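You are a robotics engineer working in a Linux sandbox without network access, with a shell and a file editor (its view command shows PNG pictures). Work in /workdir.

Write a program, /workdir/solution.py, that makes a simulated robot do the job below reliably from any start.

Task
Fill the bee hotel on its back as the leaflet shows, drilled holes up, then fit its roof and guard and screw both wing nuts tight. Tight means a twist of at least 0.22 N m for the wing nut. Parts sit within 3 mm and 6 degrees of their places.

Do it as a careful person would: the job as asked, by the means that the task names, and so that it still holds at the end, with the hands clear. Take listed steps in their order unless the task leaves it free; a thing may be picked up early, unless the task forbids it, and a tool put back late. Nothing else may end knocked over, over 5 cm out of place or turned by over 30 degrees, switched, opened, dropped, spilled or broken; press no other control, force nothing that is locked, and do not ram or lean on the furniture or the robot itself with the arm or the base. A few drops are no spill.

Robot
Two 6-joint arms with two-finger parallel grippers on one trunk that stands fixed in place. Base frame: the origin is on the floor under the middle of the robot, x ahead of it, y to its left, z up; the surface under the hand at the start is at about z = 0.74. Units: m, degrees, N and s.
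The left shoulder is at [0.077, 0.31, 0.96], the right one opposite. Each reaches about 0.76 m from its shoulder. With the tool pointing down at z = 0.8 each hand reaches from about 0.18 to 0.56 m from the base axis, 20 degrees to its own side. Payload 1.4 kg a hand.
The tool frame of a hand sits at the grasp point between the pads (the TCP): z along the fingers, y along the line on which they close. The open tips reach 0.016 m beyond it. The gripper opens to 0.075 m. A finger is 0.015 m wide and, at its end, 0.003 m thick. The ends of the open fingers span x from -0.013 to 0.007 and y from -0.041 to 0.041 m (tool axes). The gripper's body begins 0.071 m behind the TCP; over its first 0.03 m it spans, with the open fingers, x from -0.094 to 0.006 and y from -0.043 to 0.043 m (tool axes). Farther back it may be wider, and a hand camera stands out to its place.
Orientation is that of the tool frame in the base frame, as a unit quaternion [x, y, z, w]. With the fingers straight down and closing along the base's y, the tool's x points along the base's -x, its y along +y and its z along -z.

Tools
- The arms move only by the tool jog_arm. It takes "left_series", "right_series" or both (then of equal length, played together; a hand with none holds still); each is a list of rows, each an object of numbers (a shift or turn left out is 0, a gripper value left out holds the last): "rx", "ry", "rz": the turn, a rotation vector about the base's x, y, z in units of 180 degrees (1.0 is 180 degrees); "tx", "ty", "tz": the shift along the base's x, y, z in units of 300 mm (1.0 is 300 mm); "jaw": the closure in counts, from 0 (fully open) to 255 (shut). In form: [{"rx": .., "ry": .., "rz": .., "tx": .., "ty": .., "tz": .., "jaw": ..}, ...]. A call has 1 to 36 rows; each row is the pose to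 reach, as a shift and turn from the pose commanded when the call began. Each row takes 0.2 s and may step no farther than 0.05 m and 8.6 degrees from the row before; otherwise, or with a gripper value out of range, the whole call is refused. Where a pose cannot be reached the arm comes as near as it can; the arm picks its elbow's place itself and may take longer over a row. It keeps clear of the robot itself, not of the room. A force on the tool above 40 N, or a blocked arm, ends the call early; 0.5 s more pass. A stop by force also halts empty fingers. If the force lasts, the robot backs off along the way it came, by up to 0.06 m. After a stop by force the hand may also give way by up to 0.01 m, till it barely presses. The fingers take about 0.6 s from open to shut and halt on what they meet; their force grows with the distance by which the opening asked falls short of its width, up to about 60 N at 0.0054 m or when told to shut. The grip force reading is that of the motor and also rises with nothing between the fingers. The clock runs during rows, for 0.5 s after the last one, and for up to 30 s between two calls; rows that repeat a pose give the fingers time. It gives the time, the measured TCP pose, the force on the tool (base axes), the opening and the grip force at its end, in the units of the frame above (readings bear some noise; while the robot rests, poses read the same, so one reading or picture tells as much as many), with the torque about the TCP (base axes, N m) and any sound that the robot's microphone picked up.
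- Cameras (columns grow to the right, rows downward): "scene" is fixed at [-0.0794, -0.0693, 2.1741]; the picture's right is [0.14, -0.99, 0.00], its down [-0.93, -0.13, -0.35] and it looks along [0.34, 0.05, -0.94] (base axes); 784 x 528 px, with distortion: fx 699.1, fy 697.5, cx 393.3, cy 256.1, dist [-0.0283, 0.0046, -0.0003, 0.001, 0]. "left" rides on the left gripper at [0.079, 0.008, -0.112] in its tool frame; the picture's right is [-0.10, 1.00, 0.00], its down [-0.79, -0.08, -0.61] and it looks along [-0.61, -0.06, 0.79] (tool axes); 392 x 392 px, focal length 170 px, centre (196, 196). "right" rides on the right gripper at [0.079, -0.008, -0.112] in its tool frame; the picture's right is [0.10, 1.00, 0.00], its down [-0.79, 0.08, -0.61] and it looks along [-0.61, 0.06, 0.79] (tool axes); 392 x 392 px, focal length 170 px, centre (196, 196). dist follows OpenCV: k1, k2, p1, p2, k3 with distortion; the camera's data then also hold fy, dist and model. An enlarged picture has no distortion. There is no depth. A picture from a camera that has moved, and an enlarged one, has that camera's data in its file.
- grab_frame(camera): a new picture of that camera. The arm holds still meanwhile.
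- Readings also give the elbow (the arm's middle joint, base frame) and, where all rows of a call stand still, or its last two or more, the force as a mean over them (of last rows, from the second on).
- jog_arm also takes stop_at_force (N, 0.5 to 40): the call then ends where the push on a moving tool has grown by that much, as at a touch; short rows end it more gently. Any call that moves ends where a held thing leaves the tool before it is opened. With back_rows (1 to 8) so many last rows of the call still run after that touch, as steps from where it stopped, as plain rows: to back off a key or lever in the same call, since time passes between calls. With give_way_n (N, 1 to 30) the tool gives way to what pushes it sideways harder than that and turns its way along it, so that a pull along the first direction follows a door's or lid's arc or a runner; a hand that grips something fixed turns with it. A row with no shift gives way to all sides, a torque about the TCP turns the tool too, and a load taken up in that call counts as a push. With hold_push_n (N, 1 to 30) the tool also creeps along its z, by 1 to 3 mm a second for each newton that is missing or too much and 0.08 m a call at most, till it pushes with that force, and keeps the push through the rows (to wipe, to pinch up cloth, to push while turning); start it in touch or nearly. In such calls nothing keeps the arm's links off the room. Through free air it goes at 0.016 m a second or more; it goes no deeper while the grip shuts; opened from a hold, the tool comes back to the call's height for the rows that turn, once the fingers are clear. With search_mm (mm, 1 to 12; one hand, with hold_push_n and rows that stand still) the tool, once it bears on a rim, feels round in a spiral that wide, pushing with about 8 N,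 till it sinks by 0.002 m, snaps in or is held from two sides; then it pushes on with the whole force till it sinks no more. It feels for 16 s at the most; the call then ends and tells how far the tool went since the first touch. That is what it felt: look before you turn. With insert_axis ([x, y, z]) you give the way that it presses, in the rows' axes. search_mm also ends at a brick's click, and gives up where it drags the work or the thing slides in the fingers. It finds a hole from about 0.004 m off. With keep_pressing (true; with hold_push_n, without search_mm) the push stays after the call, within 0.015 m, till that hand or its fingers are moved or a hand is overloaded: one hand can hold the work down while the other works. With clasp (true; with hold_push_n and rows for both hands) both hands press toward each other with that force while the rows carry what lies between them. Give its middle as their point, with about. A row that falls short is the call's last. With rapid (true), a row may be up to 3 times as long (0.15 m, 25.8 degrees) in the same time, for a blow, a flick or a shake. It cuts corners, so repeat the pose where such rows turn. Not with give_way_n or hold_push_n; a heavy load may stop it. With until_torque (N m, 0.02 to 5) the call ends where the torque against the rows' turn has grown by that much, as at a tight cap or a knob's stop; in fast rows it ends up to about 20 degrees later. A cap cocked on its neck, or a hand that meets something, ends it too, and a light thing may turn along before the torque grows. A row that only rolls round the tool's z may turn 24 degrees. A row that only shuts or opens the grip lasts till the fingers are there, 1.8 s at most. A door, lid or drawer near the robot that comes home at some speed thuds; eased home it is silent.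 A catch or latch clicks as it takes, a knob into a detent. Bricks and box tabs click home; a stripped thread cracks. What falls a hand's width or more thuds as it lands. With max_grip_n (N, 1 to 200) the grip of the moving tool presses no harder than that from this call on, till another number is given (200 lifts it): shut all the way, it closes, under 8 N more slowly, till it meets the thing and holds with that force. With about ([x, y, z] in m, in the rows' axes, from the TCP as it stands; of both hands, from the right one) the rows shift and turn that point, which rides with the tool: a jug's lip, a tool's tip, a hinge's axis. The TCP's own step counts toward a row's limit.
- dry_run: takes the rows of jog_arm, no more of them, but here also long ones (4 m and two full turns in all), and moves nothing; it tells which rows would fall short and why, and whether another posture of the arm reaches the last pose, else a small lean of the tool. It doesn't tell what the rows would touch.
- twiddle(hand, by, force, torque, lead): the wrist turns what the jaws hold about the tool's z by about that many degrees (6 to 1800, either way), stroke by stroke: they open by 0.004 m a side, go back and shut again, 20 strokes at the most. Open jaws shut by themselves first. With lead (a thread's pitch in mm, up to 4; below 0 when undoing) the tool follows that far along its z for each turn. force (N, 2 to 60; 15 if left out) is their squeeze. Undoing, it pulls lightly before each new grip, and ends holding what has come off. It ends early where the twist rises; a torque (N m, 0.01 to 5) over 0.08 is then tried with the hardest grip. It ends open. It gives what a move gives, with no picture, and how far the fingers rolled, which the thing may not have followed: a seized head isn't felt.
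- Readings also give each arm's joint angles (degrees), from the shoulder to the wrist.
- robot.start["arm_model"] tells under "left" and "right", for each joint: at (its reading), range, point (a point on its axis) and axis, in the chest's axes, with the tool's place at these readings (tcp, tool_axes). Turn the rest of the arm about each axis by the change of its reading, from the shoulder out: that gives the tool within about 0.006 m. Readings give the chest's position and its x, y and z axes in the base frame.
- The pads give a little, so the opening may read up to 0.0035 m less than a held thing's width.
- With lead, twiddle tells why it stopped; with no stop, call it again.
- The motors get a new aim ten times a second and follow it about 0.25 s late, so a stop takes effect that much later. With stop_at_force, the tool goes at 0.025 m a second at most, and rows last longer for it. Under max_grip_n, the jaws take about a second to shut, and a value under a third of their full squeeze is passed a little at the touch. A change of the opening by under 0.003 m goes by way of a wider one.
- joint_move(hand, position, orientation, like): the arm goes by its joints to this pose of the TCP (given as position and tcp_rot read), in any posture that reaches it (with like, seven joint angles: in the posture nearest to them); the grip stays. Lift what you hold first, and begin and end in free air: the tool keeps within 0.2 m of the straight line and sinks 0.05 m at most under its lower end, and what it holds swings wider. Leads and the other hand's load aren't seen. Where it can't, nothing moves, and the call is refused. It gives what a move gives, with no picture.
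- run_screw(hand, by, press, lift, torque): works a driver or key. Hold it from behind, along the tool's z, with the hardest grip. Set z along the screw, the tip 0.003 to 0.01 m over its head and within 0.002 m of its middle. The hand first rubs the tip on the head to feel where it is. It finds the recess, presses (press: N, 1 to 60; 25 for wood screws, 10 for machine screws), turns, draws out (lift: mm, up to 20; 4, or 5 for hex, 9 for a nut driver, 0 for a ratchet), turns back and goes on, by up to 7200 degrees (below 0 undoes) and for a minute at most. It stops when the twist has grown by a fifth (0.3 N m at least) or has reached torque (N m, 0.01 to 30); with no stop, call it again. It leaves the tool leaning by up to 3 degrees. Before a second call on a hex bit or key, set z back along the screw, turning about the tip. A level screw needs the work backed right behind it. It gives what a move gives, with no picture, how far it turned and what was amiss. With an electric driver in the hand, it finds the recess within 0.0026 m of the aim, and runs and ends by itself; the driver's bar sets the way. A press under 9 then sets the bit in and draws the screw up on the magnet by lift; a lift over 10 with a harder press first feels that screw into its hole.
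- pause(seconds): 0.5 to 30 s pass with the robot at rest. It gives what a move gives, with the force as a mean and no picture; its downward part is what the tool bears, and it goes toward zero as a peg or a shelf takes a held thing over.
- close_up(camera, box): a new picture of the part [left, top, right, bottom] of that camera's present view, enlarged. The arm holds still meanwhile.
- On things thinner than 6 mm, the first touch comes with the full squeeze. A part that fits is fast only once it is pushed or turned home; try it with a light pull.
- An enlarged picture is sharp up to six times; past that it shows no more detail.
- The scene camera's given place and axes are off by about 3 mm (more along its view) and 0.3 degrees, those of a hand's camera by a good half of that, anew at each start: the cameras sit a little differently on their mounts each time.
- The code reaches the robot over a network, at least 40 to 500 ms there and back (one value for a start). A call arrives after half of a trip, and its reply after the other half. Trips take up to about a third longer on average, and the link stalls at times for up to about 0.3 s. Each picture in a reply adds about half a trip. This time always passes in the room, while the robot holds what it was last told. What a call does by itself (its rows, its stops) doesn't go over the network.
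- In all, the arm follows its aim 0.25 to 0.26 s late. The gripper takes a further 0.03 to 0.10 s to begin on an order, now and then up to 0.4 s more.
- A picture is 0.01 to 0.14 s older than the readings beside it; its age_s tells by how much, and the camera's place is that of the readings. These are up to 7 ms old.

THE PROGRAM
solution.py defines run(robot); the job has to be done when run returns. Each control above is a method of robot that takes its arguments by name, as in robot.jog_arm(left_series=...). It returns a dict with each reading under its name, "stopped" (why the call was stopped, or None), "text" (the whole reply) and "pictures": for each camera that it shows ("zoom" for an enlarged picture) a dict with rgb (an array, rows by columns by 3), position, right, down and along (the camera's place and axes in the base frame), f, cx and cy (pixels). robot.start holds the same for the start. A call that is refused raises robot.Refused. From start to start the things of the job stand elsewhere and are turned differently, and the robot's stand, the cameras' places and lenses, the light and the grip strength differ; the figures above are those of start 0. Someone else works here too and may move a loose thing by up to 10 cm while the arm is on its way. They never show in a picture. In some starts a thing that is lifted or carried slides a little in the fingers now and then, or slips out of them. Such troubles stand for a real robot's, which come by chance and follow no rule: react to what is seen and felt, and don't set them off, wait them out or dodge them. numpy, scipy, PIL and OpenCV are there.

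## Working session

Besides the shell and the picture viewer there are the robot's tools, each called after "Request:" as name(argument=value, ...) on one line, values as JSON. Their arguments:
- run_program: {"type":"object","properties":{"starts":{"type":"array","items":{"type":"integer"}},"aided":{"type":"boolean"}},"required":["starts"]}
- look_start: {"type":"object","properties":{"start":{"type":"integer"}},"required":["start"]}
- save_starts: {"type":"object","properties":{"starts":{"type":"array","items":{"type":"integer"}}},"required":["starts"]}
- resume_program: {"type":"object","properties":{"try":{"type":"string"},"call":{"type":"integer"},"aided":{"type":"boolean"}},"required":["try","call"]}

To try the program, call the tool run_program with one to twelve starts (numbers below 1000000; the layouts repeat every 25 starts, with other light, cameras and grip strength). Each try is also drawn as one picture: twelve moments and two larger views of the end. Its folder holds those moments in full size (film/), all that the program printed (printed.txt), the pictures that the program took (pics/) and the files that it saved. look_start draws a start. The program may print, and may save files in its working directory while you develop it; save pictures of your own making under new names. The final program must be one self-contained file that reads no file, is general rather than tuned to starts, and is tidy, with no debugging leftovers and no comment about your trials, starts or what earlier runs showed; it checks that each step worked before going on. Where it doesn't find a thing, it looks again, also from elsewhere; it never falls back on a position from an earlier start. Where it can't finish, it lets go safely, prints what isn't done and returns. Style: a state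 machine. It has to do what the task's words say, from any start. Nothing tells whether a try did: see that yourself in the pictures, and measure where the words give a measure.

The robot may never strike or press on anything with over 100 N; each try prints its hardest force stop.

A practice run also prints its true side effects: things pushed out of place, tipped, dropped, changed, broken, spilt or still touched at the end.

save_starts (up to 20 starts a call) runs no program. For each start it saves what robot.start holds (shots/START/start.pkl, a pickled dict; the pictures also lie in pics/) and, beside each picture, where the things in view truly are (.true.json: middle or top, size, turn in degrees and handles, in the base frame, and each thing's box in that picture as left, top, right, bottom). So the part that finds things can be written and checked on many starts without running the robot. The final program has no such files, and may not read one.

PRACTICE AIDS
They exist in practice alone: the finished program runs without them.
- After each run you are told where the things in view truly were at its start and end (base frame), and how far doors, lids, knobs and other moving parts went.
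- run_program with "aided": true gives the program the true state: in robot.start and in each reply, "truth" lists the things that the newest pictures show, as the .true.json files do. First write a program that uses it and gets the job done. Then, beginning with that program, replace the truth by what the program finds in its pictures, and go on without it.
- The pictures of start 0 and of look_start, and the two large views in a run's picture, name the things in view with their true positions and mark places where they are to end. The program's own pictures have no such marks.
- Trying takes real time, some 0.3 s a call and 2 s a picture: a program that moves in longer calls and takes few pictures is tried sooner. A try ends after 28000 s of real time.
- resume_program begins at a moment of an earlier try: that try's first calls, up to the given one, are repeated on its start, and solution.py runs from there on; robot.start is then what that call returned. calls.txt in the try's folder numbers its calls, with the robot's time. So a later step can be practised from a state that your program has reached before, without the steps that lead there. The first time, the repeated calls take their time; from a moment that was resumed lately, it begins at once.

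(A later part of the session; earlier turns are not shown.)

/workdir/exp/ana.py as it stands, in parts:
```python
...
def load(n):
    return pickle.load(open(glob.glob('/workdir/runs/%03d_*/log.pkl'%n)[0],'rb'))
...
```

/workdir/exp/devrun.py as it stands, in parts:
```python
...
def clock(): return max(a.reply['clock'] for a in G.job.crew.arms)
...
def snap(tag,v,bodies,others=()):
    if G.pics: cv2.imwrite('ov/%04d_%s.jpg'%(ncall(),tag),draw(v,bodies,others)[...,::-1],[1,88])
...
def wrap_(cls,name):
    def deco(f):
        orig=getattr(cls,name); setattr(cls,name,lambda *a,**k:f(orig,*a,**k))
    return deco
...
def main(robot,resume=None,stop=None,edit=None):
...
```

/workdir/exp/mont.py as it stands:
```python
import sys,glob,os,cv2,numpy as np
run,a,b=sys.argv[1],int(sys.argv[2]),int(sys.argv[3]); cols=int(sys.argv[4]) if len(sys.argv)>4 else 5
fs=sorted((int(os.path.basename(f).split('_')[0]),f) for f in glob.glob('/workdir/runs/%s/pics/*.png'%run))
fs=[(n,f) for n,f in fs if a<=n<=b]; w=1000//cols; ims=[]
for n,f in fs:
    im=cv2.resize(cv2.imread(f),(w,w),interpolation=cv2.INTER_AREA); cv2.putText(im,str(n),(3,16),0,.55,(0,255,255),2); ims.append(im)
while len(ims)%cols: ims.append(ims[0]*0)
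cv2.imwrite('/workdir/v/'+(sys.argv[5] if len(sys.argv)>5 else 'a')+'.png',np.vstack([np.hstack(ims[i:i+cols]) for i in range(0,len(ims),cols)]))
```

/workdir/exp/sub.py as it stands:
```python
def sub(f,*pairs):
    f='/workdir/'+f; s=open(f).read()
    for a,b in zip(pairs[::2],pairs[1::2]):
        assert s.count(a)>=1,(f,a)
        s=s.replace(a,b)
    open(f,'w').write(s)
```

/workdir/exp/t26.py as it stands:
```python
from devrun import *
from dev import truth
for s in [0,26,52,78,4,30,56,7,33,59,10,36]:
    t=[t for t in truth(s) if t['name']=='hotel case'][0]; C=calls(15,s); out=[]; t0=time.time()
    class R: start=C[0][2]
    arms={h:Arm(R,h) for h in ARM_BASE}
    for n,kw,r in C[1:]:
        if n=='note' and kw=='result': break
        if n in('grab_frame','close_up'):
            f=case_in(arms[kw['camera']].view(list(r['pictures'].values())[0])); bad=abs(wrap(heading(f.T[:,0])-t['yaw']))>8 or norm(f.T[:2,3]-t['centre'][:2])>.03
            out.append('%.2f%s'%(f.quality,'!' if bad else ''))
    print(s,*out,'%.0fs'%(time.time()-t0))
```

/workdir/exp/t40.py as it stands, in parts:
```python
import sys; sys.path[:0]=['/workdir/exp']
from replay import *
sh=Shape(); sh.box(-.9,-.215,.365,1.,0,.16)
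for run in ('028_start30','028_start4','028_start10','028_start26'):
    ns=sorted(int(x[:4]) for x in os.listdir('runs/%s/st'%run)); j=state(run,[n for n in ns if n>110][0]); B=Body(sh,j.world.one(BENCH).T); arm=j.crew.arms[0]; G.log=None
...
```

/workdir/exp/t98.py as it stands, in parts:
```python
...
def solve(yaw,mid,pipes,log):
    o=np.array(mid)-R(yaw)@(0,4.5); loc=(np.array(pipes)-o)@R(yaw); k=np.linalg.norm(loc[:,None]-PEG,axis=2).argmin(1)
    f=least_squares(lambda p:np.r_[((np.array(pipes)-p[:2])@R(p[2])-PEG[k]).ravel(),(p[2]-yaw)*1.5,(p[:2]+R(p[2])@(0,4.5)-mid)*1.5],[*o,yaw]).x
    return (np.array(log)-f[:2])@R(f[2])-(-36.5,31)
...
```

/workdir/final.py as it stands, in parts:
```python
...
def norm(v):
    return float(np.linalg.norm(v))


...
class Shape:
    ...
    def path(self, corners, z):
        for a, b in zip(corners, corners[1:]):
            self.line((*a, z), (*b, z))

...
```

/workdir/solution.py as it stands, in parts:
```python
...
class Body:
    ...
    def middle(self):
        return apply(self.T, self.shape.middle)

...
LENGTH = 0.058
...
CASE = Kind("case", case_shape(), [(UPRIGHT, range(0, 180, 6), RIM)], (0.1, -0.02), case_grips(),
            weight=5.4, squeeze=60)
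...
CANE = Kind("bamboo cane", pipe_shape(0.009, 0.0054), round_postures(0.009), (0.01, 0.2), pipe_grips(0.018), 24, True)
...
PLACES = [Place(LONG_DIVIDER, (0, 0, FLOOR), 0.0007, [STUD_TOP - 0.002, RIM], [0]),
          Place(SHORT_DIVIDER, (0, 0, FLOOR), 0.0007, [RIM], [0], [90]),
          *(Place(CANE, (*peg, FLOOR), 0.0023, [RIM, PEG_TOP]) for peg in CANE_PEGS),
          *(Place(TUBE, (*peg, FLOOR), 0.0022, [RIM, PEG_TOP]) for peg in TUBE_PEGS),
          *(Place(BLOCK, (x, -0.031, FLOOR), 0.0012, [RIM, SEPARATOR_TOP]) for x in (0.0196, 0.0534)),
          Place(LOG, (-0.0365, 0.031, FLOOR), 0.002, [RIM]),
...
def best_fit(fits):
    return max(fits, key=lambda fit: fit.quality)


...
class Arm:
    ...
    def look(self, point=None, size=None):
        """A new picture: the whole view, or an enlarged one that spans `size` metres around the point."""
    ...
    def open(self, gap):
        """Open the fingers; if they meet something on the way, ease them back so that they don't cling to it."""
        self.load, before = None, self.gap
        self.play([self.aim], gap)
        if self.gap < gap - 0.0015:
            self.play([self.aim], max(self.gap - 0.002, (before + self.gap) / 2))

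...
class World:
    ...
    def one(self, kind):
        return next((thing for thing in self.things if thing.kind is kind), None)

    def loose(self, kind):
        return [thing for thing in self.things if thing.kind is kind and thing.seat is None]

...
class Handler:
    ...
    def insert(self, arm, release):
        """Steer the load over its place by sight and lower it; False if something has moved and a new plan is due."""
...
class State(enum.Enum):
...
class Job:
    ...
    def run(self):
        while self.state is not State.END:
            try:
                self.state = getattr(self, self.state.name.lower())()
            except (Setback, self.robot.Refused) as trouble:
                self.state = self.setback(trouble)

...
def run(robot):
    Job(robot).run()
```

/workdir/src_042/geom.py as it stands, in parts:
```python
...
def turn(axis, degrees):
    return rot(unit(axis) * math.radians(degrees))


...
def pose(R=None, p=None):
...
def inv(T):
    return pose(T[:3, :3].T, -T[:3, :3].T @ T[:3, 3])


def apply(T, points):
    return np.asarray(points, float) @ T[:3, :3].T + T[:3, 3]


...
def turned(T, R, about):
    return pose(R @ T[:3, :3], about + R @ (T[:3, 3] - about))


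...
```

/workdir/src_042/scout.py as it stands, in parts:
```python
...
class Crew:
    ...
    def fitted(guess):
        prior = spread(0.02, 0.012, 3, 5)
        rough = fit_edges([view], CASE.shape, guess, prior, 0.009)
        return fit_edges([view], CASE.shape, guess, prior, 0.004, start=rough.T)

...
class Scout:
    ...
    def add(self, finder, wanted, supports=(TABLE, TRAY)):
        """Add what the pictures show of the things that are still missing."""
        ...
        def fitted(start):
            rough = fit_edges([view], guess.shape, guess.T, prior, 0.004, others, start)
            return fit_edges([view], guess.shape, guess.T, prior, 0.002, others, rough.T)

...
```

View /workdir/v/a.png

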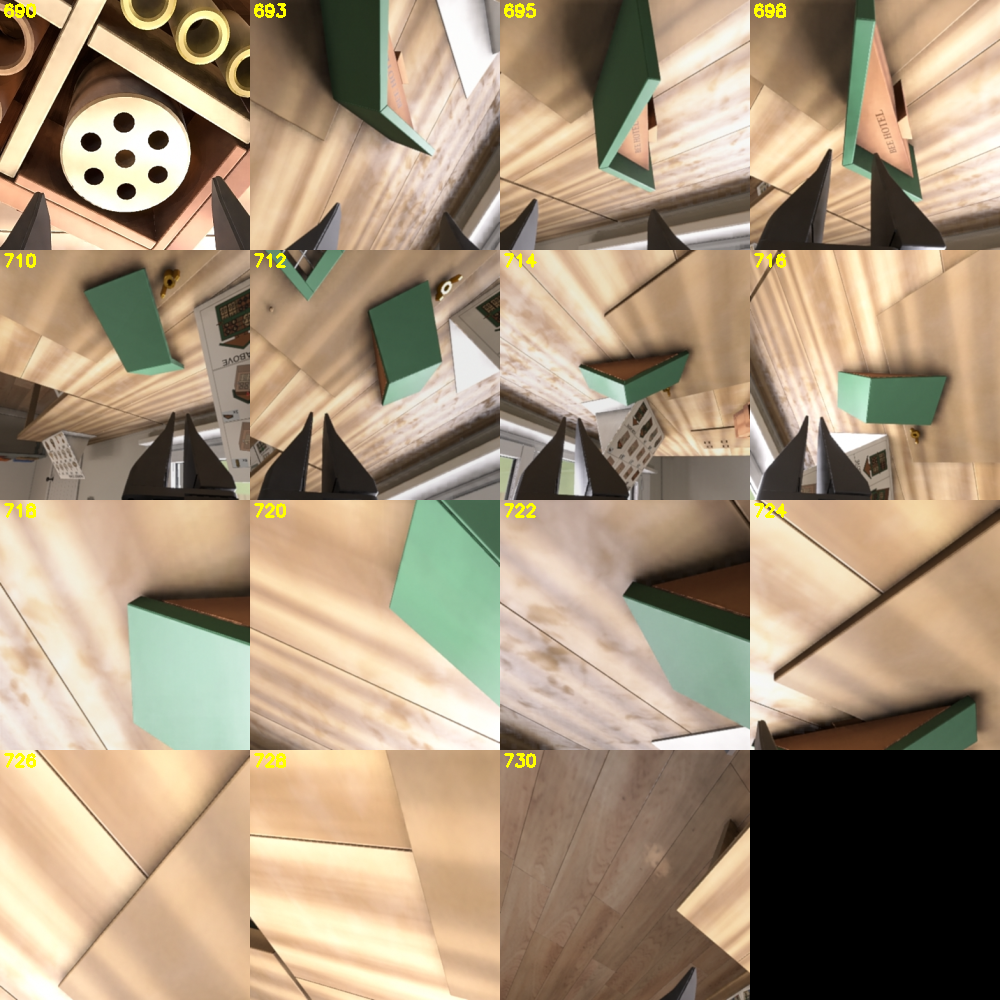

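```bash
cd /workdir; cat exp/t98.py | head -40; grep -n "CANE_PEGS\|TUBE_PEGS" src/things.py | head -3; for r in 038_start311 035_start211 035_start236; do echo $r; grep -A8 "plan l bamboo cane (0.[78]" runs/$r/log.txt | cut -c1-220 | head -24; done; ls runs/038_start311 runs/035_start211
```

```text
import numpy as np,math
from scipy.optimize import least_squares
# start: yaw, case middle, pipes(c), tubes, log xy, logyaw, measured(base)
D={400:(-180,(359,-82),[(418,-60),(374,-59),(417,-32),(396,-32),(374,-32),(339,-95),(339,-122),(307,-95),(307,-121)],(394,-107),75,(-2.4,.3)),
406:(120,(388,-36),[(415,-39),(449,-44),(436,-75),(438,-25),(460,-62),(424,-57),(343,-39),(327,-11),(350,3),(366,-25)],(384,-81),-90,(.7,-.4)),
408:(90,(424,60),[(473,3),(445,24),(473,45),(445,45),(473,23),(446,2),(411,112),(411,80),(384,113),(384,81)],(399,23),-22,(.3,0)),
409:(120,(404,-58),[(441,-79),(454,-47),(476,-84),(430,-61),(465,-65),(452,-98),(359,-60),(367,-19),(383,-46),(344,-33)],(399,-103),139,(0,-.9)),
412:(91,(369,-53),[(418,-67),(420,-111),(392,-111),(419,-89),(391,-89),(330,-34),(356,-33)],(345,-89),151,(.6,1)),
414:(0,(363,-71),[(327,-93),(305,-119),(306,-93),(348,-120),(348,-93),(327,-120),(384,-31),(384,-58),(416,-31),(416,-59)],(327,-45),62,(-.6,-.8)),
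416:(180,(324,-103),[(381,-54),(381,-81),(360,-54),(360,-82),(302,-143),(271,-116),(304,-116),(271,-143)],(363,-131),-85,(1.6,-.5)),
418:(-90,(312,-90),[(290,-54),(263,-76),(263,-54),(290,-75),(290,-34),(264,-33),(326,-111),(352,-143),(352,-111),(326,-142)],(339,-54),29,(-.3,.7)),
419:(87,(383,40),[(430,1),(402,-19),(403,3),(431,23),(403,24),(429,-20),(373,93),(344,63),(370,62),(345,95)],(355,4),-86,(.6,.4)),
421:(120,(389,-32),[(437,-71),(440,-21),(416,-34),(328,-6),(368,-21),(345,-34),(351,7)],(384,-76),-15,(-1.3,.1)),
422:(89,(397,18),[(446,2),(445,-40),(417,-40),(446,-19),(419,2),(418,-19),(357,71),(357,39),(385,71),(385,39)],(370,-19),-106,(-.1,-.5)),
423:(-121,(358,-109),[(335,-53),(345,-34),(358,-67),(368,-49),(346,-85),(323,-71),(365,-175),(382,-147),(358,-134),(343,-161)],(399,-91),127,(-.9,.1))}
PEG=np.array([(-36.5+a*21.2,-31+b*13.5) for a in(-1,0,1) for b in(-1,1)]+[(36.5+a*16,31+b*13.25) for a in(-1,1) for b in(-1,1)])
def R(a): a=math.radians(a); return np.array([[math.cos(a),-math.sin(a)],[math.sin(a),math.cos(a)]])
def solve(yaw,mid,pipes,log):
    o=np.array(mid)-R(yaw)@(0,4.5); loc=(np.array(pipes)-o)@R(yaw); k=np.linalg.norm(loc[:,None]-PEG,axis=2).argmin(1)
    f=least_squares(lambda p:np.r_[((np.array(pipes)-p[:2])@R(p[2])-PEG[k]).ravel(),(p[2]-yaw)*1.5,(p[:2]+R(p[2])@(0,4.5)-mid)*1.5],[*o,yaw]).x
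    return (np.array(log)-f[:2])@R(f[2])-(-36.5,31)
if __name__=='__main__':
  np.set_printoptions(precision=1,suppress=True)
  for s,(yaw,mid,pipes,log,ly,m) in D.items():
    t=solve(yaw,mid,pipes,log); mc=np.array(m)@R(yaw)
    print(s,'true',t,'%.1f'%np.linalg.norm(t),'meas',mc,'diff case',t-mc,'base',R(yaw)@(t-mc),'logframe',(R(yaw)@(t-mc))@R(ly))
6:CANE_PEGS = [(-0.0365 + i * 0.0212, -0.031 + j * 0.0135) for i in (0, 1, -1) for j in (1, -1)]
7:TUBE_PEGS = [(0.0365 + i * 0.016, 0.031 + j * 0.01325) for j in (1, -1) for i in (1, -1)]
31:    for pegs, radius in ((CANE_PEGS, 0.0047), (TUBE_PEGS, 0.0082)):
038_start311
    plan l bamboo cane (0.805 0.220 0.769) yaw -0 tilt 0 r0.75 lean 71 skew 28 gap 40 -> spot (0.44 0.18) yaw 15 tilt 0 lean 68 cost 39.2 0.1s
INSPECT 366 t751 cpu73 #7
    again 370 q0.96 2 [-2.2  3.7 -0.7  0.5 -0.1  0.5]
    plan l bamboo cane (0.803 0.223 0.768) yaw 0 tilt 1 r0.75 lean 69 skew 14 gap 40 -> spot (0.44 0.18) yaw 15 tilt 0 lean 68 cost 34.5 0.1s
PICK 370 t762 cpu73 #7
    glance 373 q0.72 [-0.1 -0.5 -0.4  0.3 -0.3 -0. ]
    grasp 377 [-0.6 -2.1 -0.5 -0.4  0.   0.1] gap 15.5 of 18.0 sag [ 0.   0.2 -0.4  0.2 -0.   0. ]
CARRY 377 t779 cpu73 #7
    hotel 365 q0.87 [-0.8 -0.1  0.2 -0.1  0.4 -0.2] load q0.84 [ 0.1 -2.9  0.5  0.4  0.1 -1. ]  
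CHOOSE 384 t794 cpu73 #7
    plan l bamboo cane (0.441 0.179 0.777) yaw -30 tilt 0 r0.40 lean 15 skew 0 gap 40 -> place lean 15 cost 4.0 0.2s
INSPECT 384 t794 cpu74 #7
035_start211
    plan l bamboo cane (0.804 0.223 0.769) yaw 0 tilt 0 r0.75 lean 71 skew 28 gap 40 -> spot (0.34 0.54) yaw 60 tilt 0 lean 68 cost 38.2 0.4s
INSPECT 153 t307 cpu65 #18
    again 158 q0.99 2 [ 1.2 -0.7 -0.6  0.4 -0.1 -0.4]
    plan l bamboo cane (0.806 0.222 0.768) yaw -0 tilt 0 r0.75 lean 71 skew 28 gap 40 -> spot (0.34 0.54) yaw 60 tilt 0 lean 68 cost 39.9 0.1s
PICK 158 t324 cpu65 #18
    glance 161 q0.71 [-0.9 -3.5  0.5  0.4 -0.2 -0. ]
    glance 163 q0.76 [ 0.4  2.9 -0.5  0.2  0.5  0.2]
    grasp 167 [ 0.9 -0.8  3.9 -0.  -0.4  0.3] gap 15.5 of 18.0 sag [ 0.   0.  -0.  -0.2  0.1  0. ]
CARRY 167 t346 cpu66 #18
     load q0.65 [ 3.7 -2.8 -4.7  0.5  6.7 -1.2] SLID 
CHOOSE 174 t361 cpu66 #18
    plan l bamboo cane (0.441 0.253 0.777) yaw -30 tilt 0 r0.38 lean 5 skew 0 gap 40 -> place lean 5 cost 0.6 0.1s
035_start236
runs/035_start211:
calls.txt
film.png
log.txt
ov
printed.txt
solution.py
st

runs/038_start311:
calls.txt
film.png
log.txt
ov
printed.txt
solution.py
st
```

```bash
cd /workdir; cat > exp/t99.py <<'EOF'
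from t98 import *
np.set_printoptions(precision=1,suppress=True)
D={450:(180,(363,-79),[(420,-57),(400,-30),(421,-30),(378,-57),(310,-91),(341,-92),(342,-119),(310,-119)],(398,-104)),
452:(-121,(407,52),[(417,113),(407,95),(396,76),(432,14),(415,-14)],(449,69)),
453:(-89,(364,20),[(341,56),(314,34),(340,77),(314,77),(342,35),(314,56),(377,0),(404,0),(404,-32),(377,-32)],(388,58)),
454:(-90,(366,15),[(344,30),(318,73),(318,51),(344,51),(344,73),(317,30),(406,-5),(406,-37),(379,-6),(380,-37)],(391,52)),
455:(62,(388,-8),[(391,-50),(415,-63),(405,-82),(424,-45),(401,-32),(381,-70),(386,16),(362,28)],(347,-29)),
456:(120,(390,-32),[(417,-35),(450,-39),(438,-71),(440,-21),(461,-58),(427,-53),(345,-35)],(387,-78)),
457:(-92,(367,-20),[(318,17),(346,16),(319,39),(347,38),(345,-5),(318,-4),(406,-43),(405,-75),(379,-41),(378,-73)],(394,15)),
458:(90,(423,59),[(471,1),(445,43),(472,22),(472,43),(444,23),(445,1),(410,112),(409,79),(383,111),(383,79)],(397,23)),
459:(120,(402,-61),[(439,-82),(452,-50),(473,-87),(429,-63),(462,-68),(450,-100),(364,-22),(357,-63),(381,-50),(341,-36)],(398,-105)),
460:(60,(404,-8),[(415,-32),(439,-46),(404,-50),(428,-65),(416,-82),(394,-69),(419,44),(379,31),(395,58),(402,16)],(361,-25))}
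for s,d in D.items(): t=solve(*d); print(s,t,'%.1f'%np.linalg.norm(t))
EOF
cd exp; python t99.py; cd ..; for s in 455 458; do ls runs/043_start$s/pics | grep png | sort -n | awk -F_ '$1>200 && $1<460 {printf "%s ", $1}'; echo; done; cat > exp/endm.py <<'EOF'
import sys,glob,os,cv2,numpy as np
ims=[]
for s in sys.argv[2:]:
    fs=sorted((int(os.path.basename(f).split('_')[0]),f) for f in glob.glob('/workdir/runs/%s_start%s/pics/*.png'%(sys.argv[1],s)))
    im=cv2.resize(cv2.imread(fs[-2][1]),(250,250),interpolation=cv2.INTER_AREA); cv2.putText(im,s,(3,16),0,.55,(0,255,255),2); ims.append(im)
while len(ims)%4: ims.append(ims[0]*0)
cv2.imwrite('/workdir/v/b.png',np.vstack([np.hstack(ims[i:i+4]) for i in range(0,len(ims),4)]))
EOF
python exp/endm.py 043 450 452 453 454 455 456 457 458 459 460; python exp/mont.py 043_start458 225 340 6 a
```

```text
450 [ 1.1 -1.6] 1.9
452 [0.6 0.8] 1.0
453 [-1.1 -1.5] 1.9
454 [-0.4 -1.7] 1.8
455 [-1.   0.3] 1.1
456 [-1.6 -1.1] 2.0
457 [ 0.1 -0.3] 0.3
458 [ 0.7 -0.8] 1.1
459 [ 0.4 -1.2] 1.3
460 [0.3 1.7] 1.7
202 206 208 209 212 213 224 225 228 229 231 233 237 242 244 247 249 250 252 253 293 295 297 299 300 302 303 323 325 327 329 330 332 333 353 355 357 359 360 362 363 382 384 386 388 389 391 392 412 418 420 423 428 430 433 435 436 438 439 452 453 455 457 
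202 212 219 221 226 232 234 237 239 240 242 243 254 255 257 258 260 262 266 272 274 277 279 281 283 285 286 288 289 311 313 315 317 318 320 321 340 342 344 346 347 349 350 370 372 374 376 377 379 380 399 401 403 405 406 408 409 430 436 438 441 446 448 450 453 454 456 457 
```

View /workdir/v/b.png

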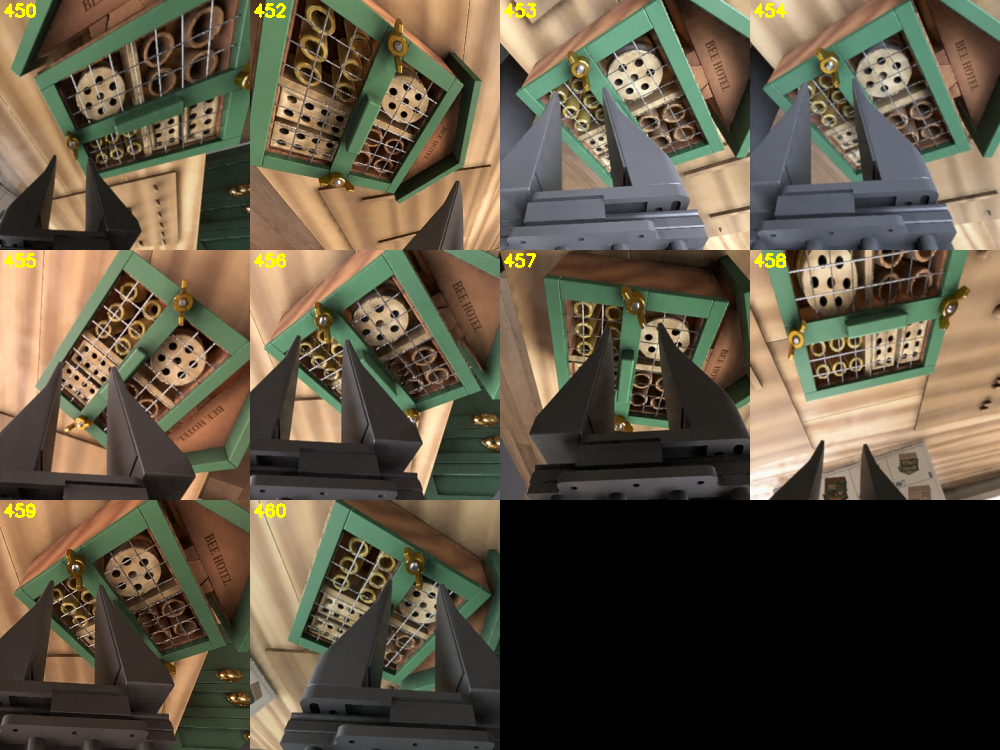

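View /workdir/v/a.png

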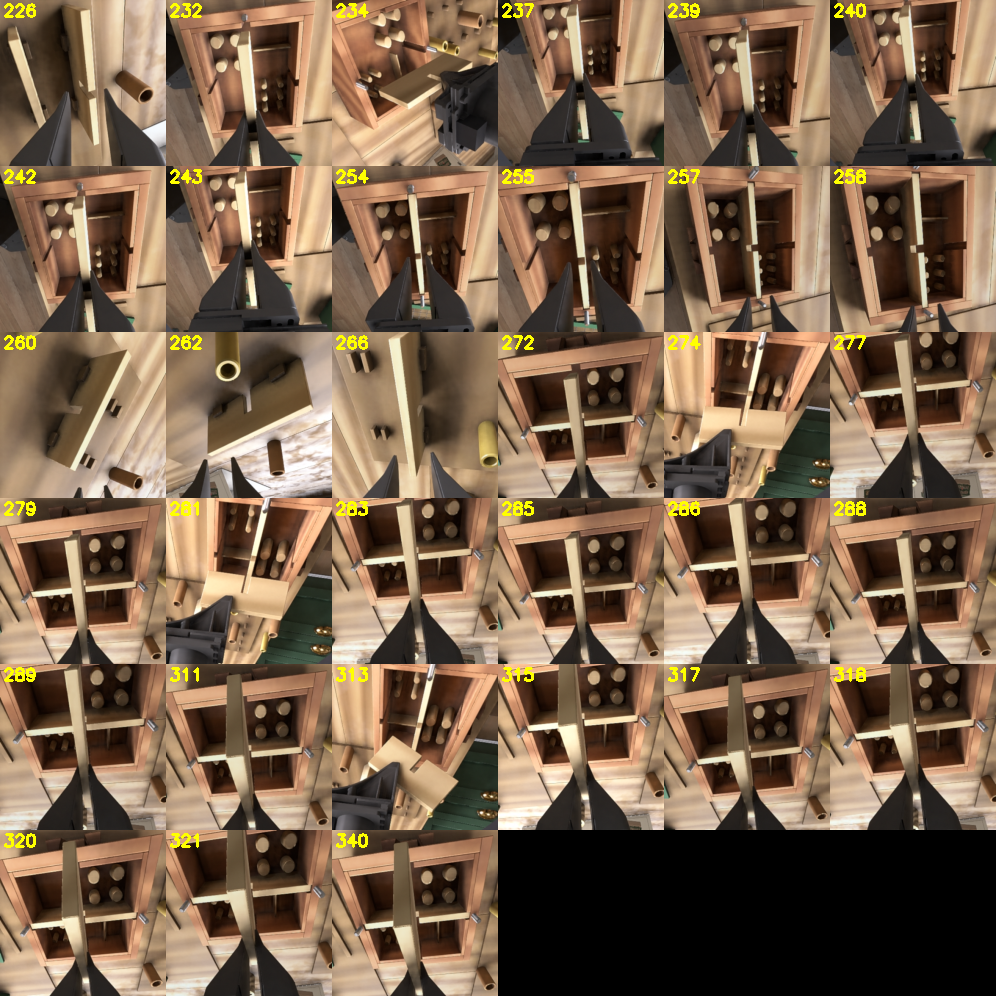

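```bash
cd /workdir; sed -n 1,30p src/scout.py; sed -n 150,338p src/scout.py; python exp/mont.py 043_start455 242 363 6 a
```

```text
from calib import *
from planner import *

PARK, STILL = (0.22, 60, 0, 1.12), 6
CASE_STATIONS = [(0.32, -35, 5, 1.08), (0.34, -25, 20, 1.1), (0.28, -50, 12, 1.1)]
CALIBRATION_VIEWS = [(0.27, 15, -25, -60), (0.3, 35, -20, 45), (0.26, 10, 0, 0), (0.32, 40, 0, 0), (0.3, 35, 20, -45),
                     (0.27, 15, 25, 60)]
SURVEY_STATIONS = ([(0.15, azimuth, 10, 1.09) for azimuth in (40, 5, -30, -62)]
                   + [(0.31, azimuth, 10, 1.07) for azimuth in (-50, -20, 10, 35)]
                   + [(0.39, azimuth, 27, 1.04) for azimuth in (15, -10, -35)])
TILES = [(0, 0, 196, 196), (98, 0, 294, 196), (196, 0, 392, 196)]
SIGHTS = np.array([Z] + [turn(Z, way) @ turn(Y, slant) @ Z for slant in (18, 35, 50) for way in range(0, 360, 30)])
HOTEL_LEVELS = tuple(TABLE + vec(FLOOR, PEG_TOP, RIM - 0.001, RIM + GUARD_PLATE))
PLAUSIBLE, SURE = 0.5, 0.62


class Crew:
    """The two arms, of which one works while the other is parked, or comes over as a helper to look."""

    def __init__(self, robot, world):
        self.world, self.arms = world, [Arm(robot, side) for side in ARM_BASE]
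        self.active = self.helper = None

    def idle(self):
        return next(arm for arm in self.arms if arm is not self.active)

    def busy(self):
        """The working hand and its load, as things in the other arm's way."""
        arm = self.active
        return [Thing(WRIST, arm.T), *(Thing(arm.load.thing.kind, body.T) for body in arm.held())]
                self.crew.go(arm, q, STILL)
                view = arm.look(case.middle, 0.3)
                fit = case_in(view, [case.T])
                if fit.quality > 0.68:
                    found.append(Sighting(arm, view, fit))
                    case.T = calibrate(found)[0]
        return found

    def calibrate(self):
        """Learn both arms' errors from pictures of the case."""
        found = [sighting for arm in self.crew.arms for sighting in self.sightings(arm)]
        agreeing = ([s for s in found if s.case[:3, 0] @ one.case[:3, 0] > 0.97] for one in found)
        found = max(agreeing, key=len, default=[])
        case, misfits = calibrate(found) if found else (None, [])
        if any(sum(s.arm is arm and misfit < 2.5 for s, misfit in zip(found, misfits)) < 4 for arm in self.crew.arms):
            raise Setback("the pictures of the case disagree")
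        self.world.things.append(Thing(CASE, case))

    def survey(self, wanted):
        """Look over the whole table, each time from other places, and find the fixtures and the loose things anew."""
        world, views = self.world, []
        self.dismissed = self.dismissed if self.surveys % 2 else []
        change = vec(0.02, 7, 0, -0.015) * (0, 1, -1)[self.surveys % 3]
        self.surveys += 1
        for arm in sorted(self.crew.arms, key=lambda arm: arm is not self.crew.active):
            for station in SURVEY_STATIONS:
                self.crew.go(arm, arm.station(*(station + change)), STILL, FULL_GAP)
                views += [arm.crop(tile) for tile in TILES]
        finder = Finder(views)
        kept = FIXED if len(world.hotel()) > 1 else (TRUNK,)
        small = [thing for kind in wanted if kind not in (GUARD, ROOF) for thing in world.loose(kind)]
        world.things = [thing for thing in world.things if thing.kind in kept] + world.hotel()
        self.find_hotel(finder)
        for kind in (BENCH, LEAFLET, BOARD):
            if world.one(kind) is None:
                found = finder.sole(kind, world.known())
                if found is None or found.quality < 0.25:
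                    raise Setback(f"the {kind.name} is not in sight")
                world.things += [found, Thing(COUNTER, levelled(found.T, TABLE))] if kind is BENCH else [found]
        self.gather(finder, wanted)
        for thing in small:
            free = all(other.distance(thing.middle[None])[0] > 0.005 for other in world.solids())
            if free and world.missing(wanted)[thing.kind] and self.inspect(self.crew.nearest(thing.middle), thing):
                world.things.append(thing)

    def gather(self, finder, wanted):
        """Add the missing things that show on the table or the hotel, then look closely at other specks."""
        world, middle = self.world, self.world.one(CASE).middle[:2]
        self.add(finder, wanted)
        for thing in world.loose(GUARD) + world.loose(ROOF):
            if thing.quality < SURE and not self.inspect(self.crew.nearest(thing.middle), thing):
                world.forget(thing)
        if world.missing(wanted) and len(world.hotel()) > 1:
            self.add(Finder(finder.views, middle - 0.13, middle + 0.13), wanted, HOTEL_LEVELS)
        looks = 2 + sum(world.missing(wanted).values())
        for point in finder.specks(world.known()) if world.missing(wanted) else ():
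            explained = any(thing.distance(point[None])[0] < 0.0085 for thing in world.known())
            explained |= any(norm((point - speck)[:2]) < 0.015 for speck in self.dismissed)
            if looks and world.missing(wanted) and not explained:
                looks, count = looks - 1, len(world.things)
                self.add(self.pictures(self.crew.nearest(point), Body(NUT.shape, pose(p=point)), 3, 0.13), wanted)
                self.dismissed += [point] * (len(world.things) == count)

    def add(self, finder, wanted, supports=(TABLE, TRAY)):
        """Add what the pictures show of the things that are still missing."""
        world = self.world
        for kind in (GUARD, ROOF):
            found = finder.sole(kind, world.known(), 8) if world.missing(wanted)[kind] and TABLE in supports else None
            if found is not None and found.quality > 0.35:
                world.things.append(found)
        small = {kind: count for kind, count in world.missing(wanted).items() if kind not in (GUARD, ROOF)}
        world.things += finder.small(small, world.known(), supports)

    def pictures(self, arm, body, count, size, axis=None):
        views = []
        for q in viewpoints(self.world, arm, body, 0.165 + 0.4 * size, count, axis):
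            self.crew.go(arm, q, STILL)
            views.append(arm.look(body.middle, size))
        return Finder(views, body.middle[:2] - size / 2, body.middle[:2] + size / 2)

    def search(self, body, wanted):
        """Look for the missing things around the place where one was last."""
        self.gather(self.pictures(self.crew.nearest(body.middle), body, 4, 2 * body.shape.radius + 0.25), wanted)

    def inspect(self, arm, thing):
        """Look closely at a loose thing, and at which end is drilled; False if it isn't there."""
        axis = thing.T[:3, 2].copy()
        finder = self.pictures(arm, thing, 2, 2 * thing.shape.radius + 0.05, axis if abs(axis[2]) < 0.5 else None)
        found = finder.again(thing, self.world.known(thing))
        if found.quality < PLAUSIBLE:
            return False
        thing.T, thing.quality = found.T, 1.0
        if thing.kind in DRILLED:
            facing = [unit(view.eye - thing.middle) @ thing.T[:3, 2] for view in finder.views]
            k = np.argmax(np.abs(facing))
            if abs(facing[k]) < 0.35:
                raise Setback(f"no end of the {thing.kind.name} was in view")
            if shows_holes(finder.views[k], thing, LENGTH * (facing[k] > 0)) != (facing[k] > 0):
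                thing.T = thing.T @ END_OVER_END
        return True

    def find_hotel(self, finder):
        landmark = self.world.landmark()
        found = finder.again(landmark, self.world.known(*self.world.hotel()), self.world.hotel())
        if found.quality > 0.4:
            self.world.move(landmark, found.T)
        return found.quality > 0.4

    def search_hotel(self, arm):
        if not self.find_hotel(self.pictures(arm, self.world.landmark(), 3, 0.45)):
            raise Setback("the case is not in sight")

    def glance(self, arm, thing):
        """Correct a loose thing's pose from where the hand is; False if it isn't there."""
        view, others = arm.look(thing.middle, 2 * thing.shape.radius + 0.03), self.world.solids(thing)
        prior = spread(0.005, 0.0012, 0.8, 4, pivot=thing.middle - thing.T[:3, 3])
        fit = fit_edges([view], thing.shape, thing.T, prior, 0.002, others, sweep(view, thing, others, 0.008))
        if fit.quality > PLAUSIBLE:
            self.world.move(thing, fit.T)
        return fit.quality > PLAUSIBLE

    def hotel_in(self, view, more):
        landmark = self.world.landmark()
        guess = Body(landmark.shape, landmark.T if landmark.tilted else levelled(landmark.T, landmark.support))
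        others, prior = self.world.solids(landmark) + more, spread(0.008, 0.003, 0.6, 2)

        def fitted(start):
            rough = fit_edges([view], guess.shape, guess.T, prior, 0.004, others, start)
            return fit_edges([view], guess.shape, guess.T, prior, 0.002, others, rough.T)

        return best_fit([fitted(guess.T), fitted(sweep(view, guess, others, 0.012))])

    def see_hotel(self, arm):
        """Correct the hotel's pose from where the hand is; False if it isn't there."""
        landmark = self.world.landmark()
        fit = self.hotel_in(arm.look(landmark.middle, 0.25), arm.held())
        if fit.quality > PLAUSIBLE:
            self.world.move(landmark, fit.T)
        return fit.quality > PLAUSIBLE

    def side_views(self, arm):
        """The other arm's picture of the load over the hotel, if it gets one; the hotel tells where it was taken."""
        crew, landmark, busy = self.crew, self.world.landmark(), self.crew.busy()
        helper, views = crew.idle(), []
        for q in viewpoints(self.world, helper, busy[-1], 0.25, 1, arm.T[:3, 1], busy):
            try:
                crew.summon(q)
            except Setback as trouble:
                print(f"no view from the side: {trouble}")
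                break
            view = helper.look((landmark.middle + 2 * busy[-1].middle) / 3, 0.26)
            fit = self.hotel_in(view, [arm.body, busy[-1]])
            view.T = landmark.T @ inv(fit.T) @ view.T
            edge_on = busy[-1].kind in DIVIDERS and abs(unit(view.eye - busy[-1].middle) @ arm.T[:3, 1]) < 0.2
            if fit.quality > PLAUSIBLE and visible_edges(view, busy[-1], [arm.body])[2] > 0.15 and not edge_on:
                views.append(view)
        crew.dismiss()
        return views

    def see_load(self, arm, beside=()):
        """Measure how the load lies in the fingers; True if it has slid.

        The hand's own camera sees a slide poorly: without a view from the side it has to fit clearly better."""
        load, body = arm.load, arm.held()[0]
        views = [arm.look(body.middle, 2.3 * body.shape.radius + 0.01), *beside]
        others = self.world.solids() + [arm.body]
        pivot, slack = -arm.T[:3, :3] @ load.gripped[:3, 3], [0] + [0.001] * len(beside)

        def fitted(hold, give):
            skew, swing = 0.6 * len(views), 0.7 * give * len(views)
            prior = spread((0.001 * give, 0.0015), 0.001 * give, (skew, swing), skew, arm.T[:3, :3], pivot)
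            fit = fit_edges(views, body.shape, arm.T @ hold, prior, 0.002 + 0.001 * give, others, slack=slack)
            return fit_edges(views, body.shape, arm.T @ hold, prior, 0.0015, others, fit.T, slack)

        down = arm.T[:3, :3].T @ -Z * (1, 0, 1)
        spins = (0, -11, 11, -22, 22) if load.thing.kind is NUT else (0,)
        holds = [load.gripped @ pose(turn(Z, spin)) for spin in spins]
        fits = [fitted(hold, 1) for hold in holds]
        k = np.argmax([fit.quality - 0.06 * bool(k) for k, fit in enumerate(fits)])
        still = fits[k]
        slid = best_fit(fitted(pose(turn(Y, tilt), depth * down) @ holds[k], 3) for depth in (0, 0.005, 0.01)
                        for tilt in (0, -7, 7, -14, 14)[:5 if beside else 3])
        margin = 0.01 if beside else 0.2 if load.thing.kind in DIVIDERS else 0.07
        best = slid if slid.quality > max(still.quality + margin, PLAUSIBLE) else still
        load.T = inv(arm.T) @ best.T
        if beside and best.quality > PLAUSIBLE:
            load.gripped = load.T
        return best is slid
```

View /workdir/v/a.png

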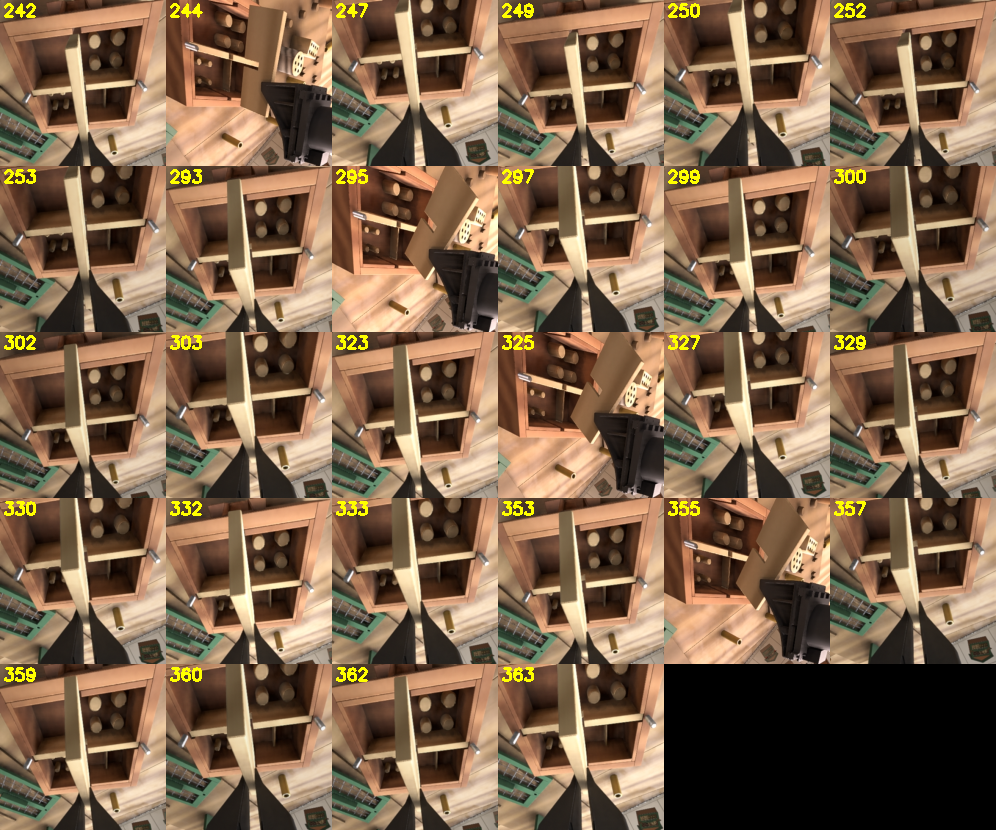

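```bash
cd /workdir; python - <<'EOF'
import sys; sys.path.insert(0,'exp')
from sub import sub
sub('src/scout.py','''        slid = best_fit(fitted(pose(turn(Y, tilt), depth * down) @ holds[k], 3) for depth in (0, 0.005, 0.01)
                        for tilt in (0, -7, 7, -14, 14)[:5 if beside else 3])
''','''        slides = [pose(turn(Y, tilt), depth * down) @ holds[k] for depth in (0, 0.005, 0.01)
                  for tilt in (0, -7, 7, -14, 14)[:5 if beside else 3]]
        if beside and load.misfits >= 1:  # What has caught on the case may have been levered far round.
            slides += [turned(holds[k], turn(Y, a * tilt), 0.008 * Z) for tilt in (21, 28, 35, 42) for a in (-1, 1)]
        slid = best_fit(fitted(hold, 3) for hold in slides)
''')
open('exp/inject5.py','w').write('''from devrun import *
START=int(os.getcwd().split('start')[-1]); done=set()
FAR=START%25==11
@wrap_(Job,'choose')
def _(o,s):
    if 'cut' not in done:
        done.add('cut'); s.places=[PLACES[2]] if FAR else PLACES[:2]
    return o(s)
@wrap_(Job,'plan')
def _(o,s,things):
    if FAR:
        s.planner.settled=s.world.one(CASE).T
        things=things or [max(s.world.loose(CANE),key=lambda t:t.middle[0])]
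    return o(s,things)
@wrap_(Arm,'shut')
def _(o,s,f):
    j=G.job
    if FAR and j.state is State.PICK and s.load is None:
        t=j.transfer; pt=apply(t.thing.T,LENGTH*Z)
        log('      before shut: top in tool',apply(inv(s.T),pt)*1e3,'planned',apply(inv(t.T),pt)*1e3,'q',s.q)
        v=s.look(pt,0.09); snap('pre',v,[t.thing,s.body])
        o(s,f); v=s.look(pt,0.09); snap('post',v,[t.thing,s.body])
    else: o(s,f)
@wrap_(Job,'carry')
def _(o,s):
    if FAR: raise Stop
    return o(s)
@wrap_(Job,'recover')
def _(o,s):
    if FAR: raise Stop
    return o(s)
@wrap_(Job,'finish')
def _(o,s): raise Stop
''')
open('solution.py','w').write("import sys; sys.path[:0]=['/workdir/exp']\nfrom inject5 import *\ndef run(robot): main(robot, stop=lambda j:clock()>1300)\n")
EOF
grep -n "def turned" -A5 src/geom.py; grep -n "def best_fit" -A4 src/*.py; python -c "
import sys,os; sys.path[:0]=['/workdir/exp']; os.chdir('/workdir/runs/043_start461'); import inject5"
```

```text
91:def turned(T, R, about):
92-    return pose(R @ T[:3, :3], about + R @ (T[:3, 3] - about))
93-
94-
95-def levelled(T, z):
96-    return pose(turn(Z, heading(T[:, 0])), (*T[:2, 3], z))
src/fit.py:24:def best_fit(fits):
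src/fit.py-25-    return max(fits, key=lambda fit: fit.quality)
src/fit.py-26-
src/fit.py-27-
src/fit.py-28-def visible_edges(view, body, others):
```

Request:
run_program(starts=[455,458,461,436])

```text
start 455: the program ran to its end; ended at 540 s after 242 calls; force stops 0; side effects: none; picture: runs/044_start455/film.png
truly, at the start (base frame, m): hotel case middle [0.392, -0.01, 0.787], turned -122.0 degrees; long divider middle [0.605, 0.34, 0.777], turned -90.0 degrees; short divider middle [0.55, 0.34, 0.777], turned -90.0 degrees; bamboo cane middle [0.294, 0.418, 0.769], turned 139.0 degrees; bamboo cane middle [0.354, 0.392, 0.777], turned -43.0 degrees; bamboo cane middle [0.541, 0.475, 0.748], turned 180.0 degrees; bamboo cane middle [0.614, 0.131, 0.769], turned 103.0 degrees; bamboo cane middle [0.543, 0.228, 0.777], turned -137.0 degrees; bamboo cane middle [0.565, -0.036, 0.769], turned -146.0 degrees; nesting tube middle [0.276, 0.129, 0.751], turned 113.0 degrees; nesting tube middle [0.416, 0.378, 0.777], turned 98.0 degrees; nesting tube middle [0.693, 0.385, 0.769], turned 137.0 degrees; nesting tube middle [0.561, 0.147, 0.777], turned -33.0 degrees; drilled block middle [0.435, 0.489, 0.755], turned 64.0 degrees; drilled block middle [0.474, 0.264, 0.777], turned 149.0 degrees; birch log middle [0.48, 0.196, 0.777], turned -1.0 degrees
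truly, at the end (base frame, m): hotel case middle [0.388, -0.008, 0.787], turned 61.0 degrees; long divider middle [0.393, -0.01, 0.781], turned -119.0 degrees; short divider middle [0.392, -0.01, 0.781], turned 151.0 degrees; bamboo cane middle [0.294, 0.418, 0.769], turned 139.0 degrees; bamboo cane middle [0.354, 0.392, 0.777], turned -43.0 degrees; bamboo cane middle [0.614, 0.131, 0.769], turned 103.0 degrees; bamboo cane middle [0.543, 0.228, 0.777], turned -137.0 degrees; bamboo cane middle [0.565, -0.036, 0.769], turned -146.0 degrees; nesting tube middle [0.276, 0.129, 0.751], turned 113.0 degrees; nesting tube middle [0.416, 0.378, 0.777], turned 98.0 degrees; nesting tube middle [0.693, 0.385, 0.769], turned 137.0 degrees; nesting tube middle [0.561, 0.147, 0.777], turned -33.0 degrees; drilled block middle [0.435, 0.489, 0.755], turned 64.0 degrees; drilled block middle [0.474, 0.264, 0.777], turned 149.0 degrees; birch log middle [0.48, 0.196, 0.777], turned -1.0 degrees; gable roof middle [0.652, -0.327, 0.79], turned -39.0 degrees
no view from the side: right hand out of reach, approached as far as the arm can
no view from the side: right hand out of reach, approached as far as the arm can
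stopped

start 458: the program ran to its end; ended at 604 s after 247 calls; force stops 0; side effects: none; picture: runs/044_start458/film.png
truly, at the start (base frame, m): hotel case middle [0.493, 0.079, 0.787], turned -91.0 degrees; long divider middle [0.655, 0.39, 0.777], turned -90.0 degrees; short divider middle [0.6, 0.39, 0.777], turned -90.0 degrees; bamboo cane middle [0.44, 0.194, 0.777], turned -167.0 degrees; bamboo cane middle [0.474, 0.484, 0.777], turned -7.0 degrees; bamboo cane middle [0.524, 0.42, 0.777], turned 20.0 degrees; bamboo cane middle [0.459, 0.234, 0.777], turned -138.0 degrees; bamboo cane middle [0.332, 0.352, 0.769], turned -17.0 degrees; bamboo cane middle [0.38, -0.011, 0.769], turned -149.0 degrees; nesting tube middle [0.58, 0.197, 0.777], turned 89.0 degrees; nesting tube middle [0.727, 0.362, 0.769], turned -121.0 degrees; nesting tube middle [0.374, 0.133, 0.769], turned -16.0 degrees; nesting tube middle [0.331, 0.266, 0.769], turned 67.0 degrees; drilled block middle [0.519, 0.253, 0.777], turned 44.0 degrees; drilled block middle [0.539, 0.563, 0.769], turned -110.0 degrees; birch log middle [0.686, 0.015, 0.769], turned -22.0 degrees
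truly, at the end (base frame, m): hotel case middle [0.421, 0.059, 0.787], turned 90.0 degrees; long divider middle [0.426, 0.06, 0.781], turned -90.0 degrees; short divider middle [0.426, 0.059, 0.781], turned 180.0 degrees; bamboo cane middle [0.44, 0.195, 0.777], turned -166.0 degrees; bamboo cane middle [0.47, 0.485, 0.777], turned -6.0 degrees; bamboo cane middle [0.458, 0.235, 0.777], turned -138.0 degrees; bamboo cane middle [0.332, 0.352, 0.769], turned -17.0 degrees; bamboo cane middle [0.392, -0.334, 0.777], turned 127.0 degrees; nesting tube middle [0.579, 0.2, 0.777], turned 90.0 degrees; nesting tube middle [0.727, 0.362, 0.769], turned -121.0 degrees; nesting tube middle [0.429, 0.323, 0.777], turned 56.0 degrees; nesting tube middle [0.331, 0.266, 0.769], turned 67.0 degrees; drilled block middle [0.518, 0.255, 0.777], turned 45.0 degrees; birch log middle [0.686, 0.015, 0.769], turned -22.0 degrees; gable roof middle [0.659, -0.302, 0.791], turned 107.0 degrees; mesh guard middle [0.422, -0.187, 0.765], turned -15.0 degrees
stopped

start 461: the program ran to its end; ended at 263 s after 148 calls; force stops 0; side effects: hotel cane0 is still touched; picture: runs/044_start461/film.png
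truly, at the start (base frame, m): hotel case middle [0.387, -0.061, 0.787], turned -171.0 degrees; long divider middle [0.605, 0.29, 0.777], turned -90.0 degrees; short divider middle [0.55, 0.29, 0.777], turned -90.0 degrees; bamboo cane middle [0.387, 0.131, 0.777], turned 13.0 degrees; bamboo cane middle [0.576, 0.037, 0.769], turned 102.0 degrees; bamboo cane middle [0.472, 0.462, 0.769], turned 123.0 degrees; bamboo cane middle [0.332, 0.274, 0.777], turned 179.0 degrees; bamboo cane middle [0.422, 0.159, 0.777], turned -6.0 degrees; nesting tube middle [0.299, 0.209, 0.769], turned 102.0 degrees; nesting tube middle [0.437, 0.374, 0.777], turned 143.0 degrees; nesting tube middle [0.519, -0.006, 0.769], turned -16.0 degrees; nesting tube middle [0.366, 0.445, 0.769], turned 56.0 degrees; drilled block middle [0.553, 0.112, 0.777], turned 164.0 degrees; drilled block middle [0.495, 0.402, 0.775], turned -178.0 degrees; birch log middle [0.66, 0.205, 0.773], turned -91.0 degrees; gable roof middle [0.557, -0.414, 0.791], turned 77.0 degrees
truly, at the end (base frame, m): hotel case middle [0.387, -0.061, 0.787], turned -171.0 degrees; long divider middle [0.605, 0.29, 0.777], turned -90.0 degrees; short divider middle [0.55, 0.29, 0.777], turned -90.0 degrees; bamboo cane middle [0.8, 0.221, 0.803], turned -127.0 degrees; bamboo cane middle [0.387, 0.131, 0.777], turned 13.0 degrees; bamboo cane middle [0.576, 0.037, 0.769], turned 102.0 degrees; bamboo cane middle [0.472, 0.462, 0.769], turned 123.0 degrees; bamboo cane middle [0.332, 0.274, 0.777], turned 179.0 degrees; bamboo cane middle [0.422, 0.159, 0.777], turned -6.0 degrees; nesting tube middle [0.299, 0.209, 0.769], turned 102.0 degrees; nesting tube middle [0.437, 0.374, 0.777], turned 143.0 degrees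; nesting tube middle [0.519, -0.006, 0.769], turned -16.0 degrees; nesting tube middle [0.366, 0.445, 0.769], turned 56.0 degrees; drilled block middle [0.553, 0.112, 0.777], turned 164.0 degrees; drilled block middle [0.495, 0.402, 0.775], turned -178.0 degrees; birch log middle [0.66, 0.205, 0.773], turned -91.0 degrees
/workdir/src/fit.py:38: RuntimeWarning: Mean of empty slice.
  return points[shown], tangents[shown], float(shown.mean())
  ret = ret.dtype.type(ret / rcount)
stopped

start 436: the program ran to its end; ended at 268 s after 141 calls; force stops 0; side effects: hotel cane0 is still touched; picture: runs/044_start436/film.png
truly, at the start (base frame, m): hotel case middle [0.387, -0.061, 0.787], turned -171.0 degrees; long divider middle [0.605, 0.29, 0.777], turned -90.0 degrees; short divider middle [0.55, 0.29, 0.777], turned -90.0 degrees; bamboo cane middle [0.803, 0.216, 0.769], turned -138.0 degrees; bamboo cane middle [0.387, 0.131, 0.777], turned 13.0 degrees; bamboo cane middle [0.576, 0.037, 0.769], turned 102.0 degrees; bamboo cane middle [0.472, 0.462, 0.769], turned 123.0 degrees; bamboo cane middle [0.332, 0.274, 0.777], turned 179.0 degrees; bamboo cane middle [0.422, 0.159, 0.777], turned -6.0 degrees; nesting tube middle [0.299, 0.209, 0.769], turned 102.0 degrees; nesting tube middle [0.437, 0.374, 0.777], turned 143.0 degrees; nesting tube middle [0.519, -0.006, 0.769], turned -16.0 degrees; nesting tube middle [0.366, 0.445, 0.769], turned 56.0 degrees; drilled block middle [0.553, 0.112, 0.777], turned 164.0 degrees; drilled block middle [0.495, 0.402, 0.775], turned -178.0 degrees; birch log middle [0.66, 0.205, 0.773], turned -91.0 degrees
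truly, at the end (base frame, m): hotel case middle [0.387, -0.061, 0.787], turned -171.0 degrees; long divider middle [0.605, 0.29, 0.777], turned -90.0 degrees; short divider middle [0.55, 0.29, 0.777], turned -90.0 degrees; bamboo cane middle [0.809, 0.229, 0.789], turned -145.0 degrees; bamboo cane middle [0.387, 0.131, 0.777], turned 13.0 degrees; bamboo cane middle [0.576, 0.037, 0.769], turned 102.0 degrees; bamboo cane middle [0.472, 0.462, 0.769], turned 123.0 degrees; bamboo cane middle [0.332, 0.274, 0.777], turned 179.0 degrees; bamboo cane middle [0.422, 0.159, 0.777], turned -6.0 degrees; nesting tube middle [0.299, 0.209, 0.769], turned 102.0 degrees; nesting tube middle [0.437, 0.374, 0.777], turned 143.0 degrees; nesting tube middle [0.519, -0.006, 0.769], turned -16.0 degrees; nesting tube middle [0.366, 0.445, 0.769], turned 56.0 degrees; drilled block middle [0.553, 0.112, 0.777], turned 164.0 degrees; drilled block middle [0.495, 0.402, 0.775], turned -178.0 degrees; birch log middle [0.66, 0.205, 0.773], turned -91.0 degrees
/workdir/src/fit.py:38: RuntimeWarning: Mean of empty slice.
  return points[shown], tangents[shown], float(shown.mean())
  ret = ret.dtype.type(ret / rcount)
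stopped
```

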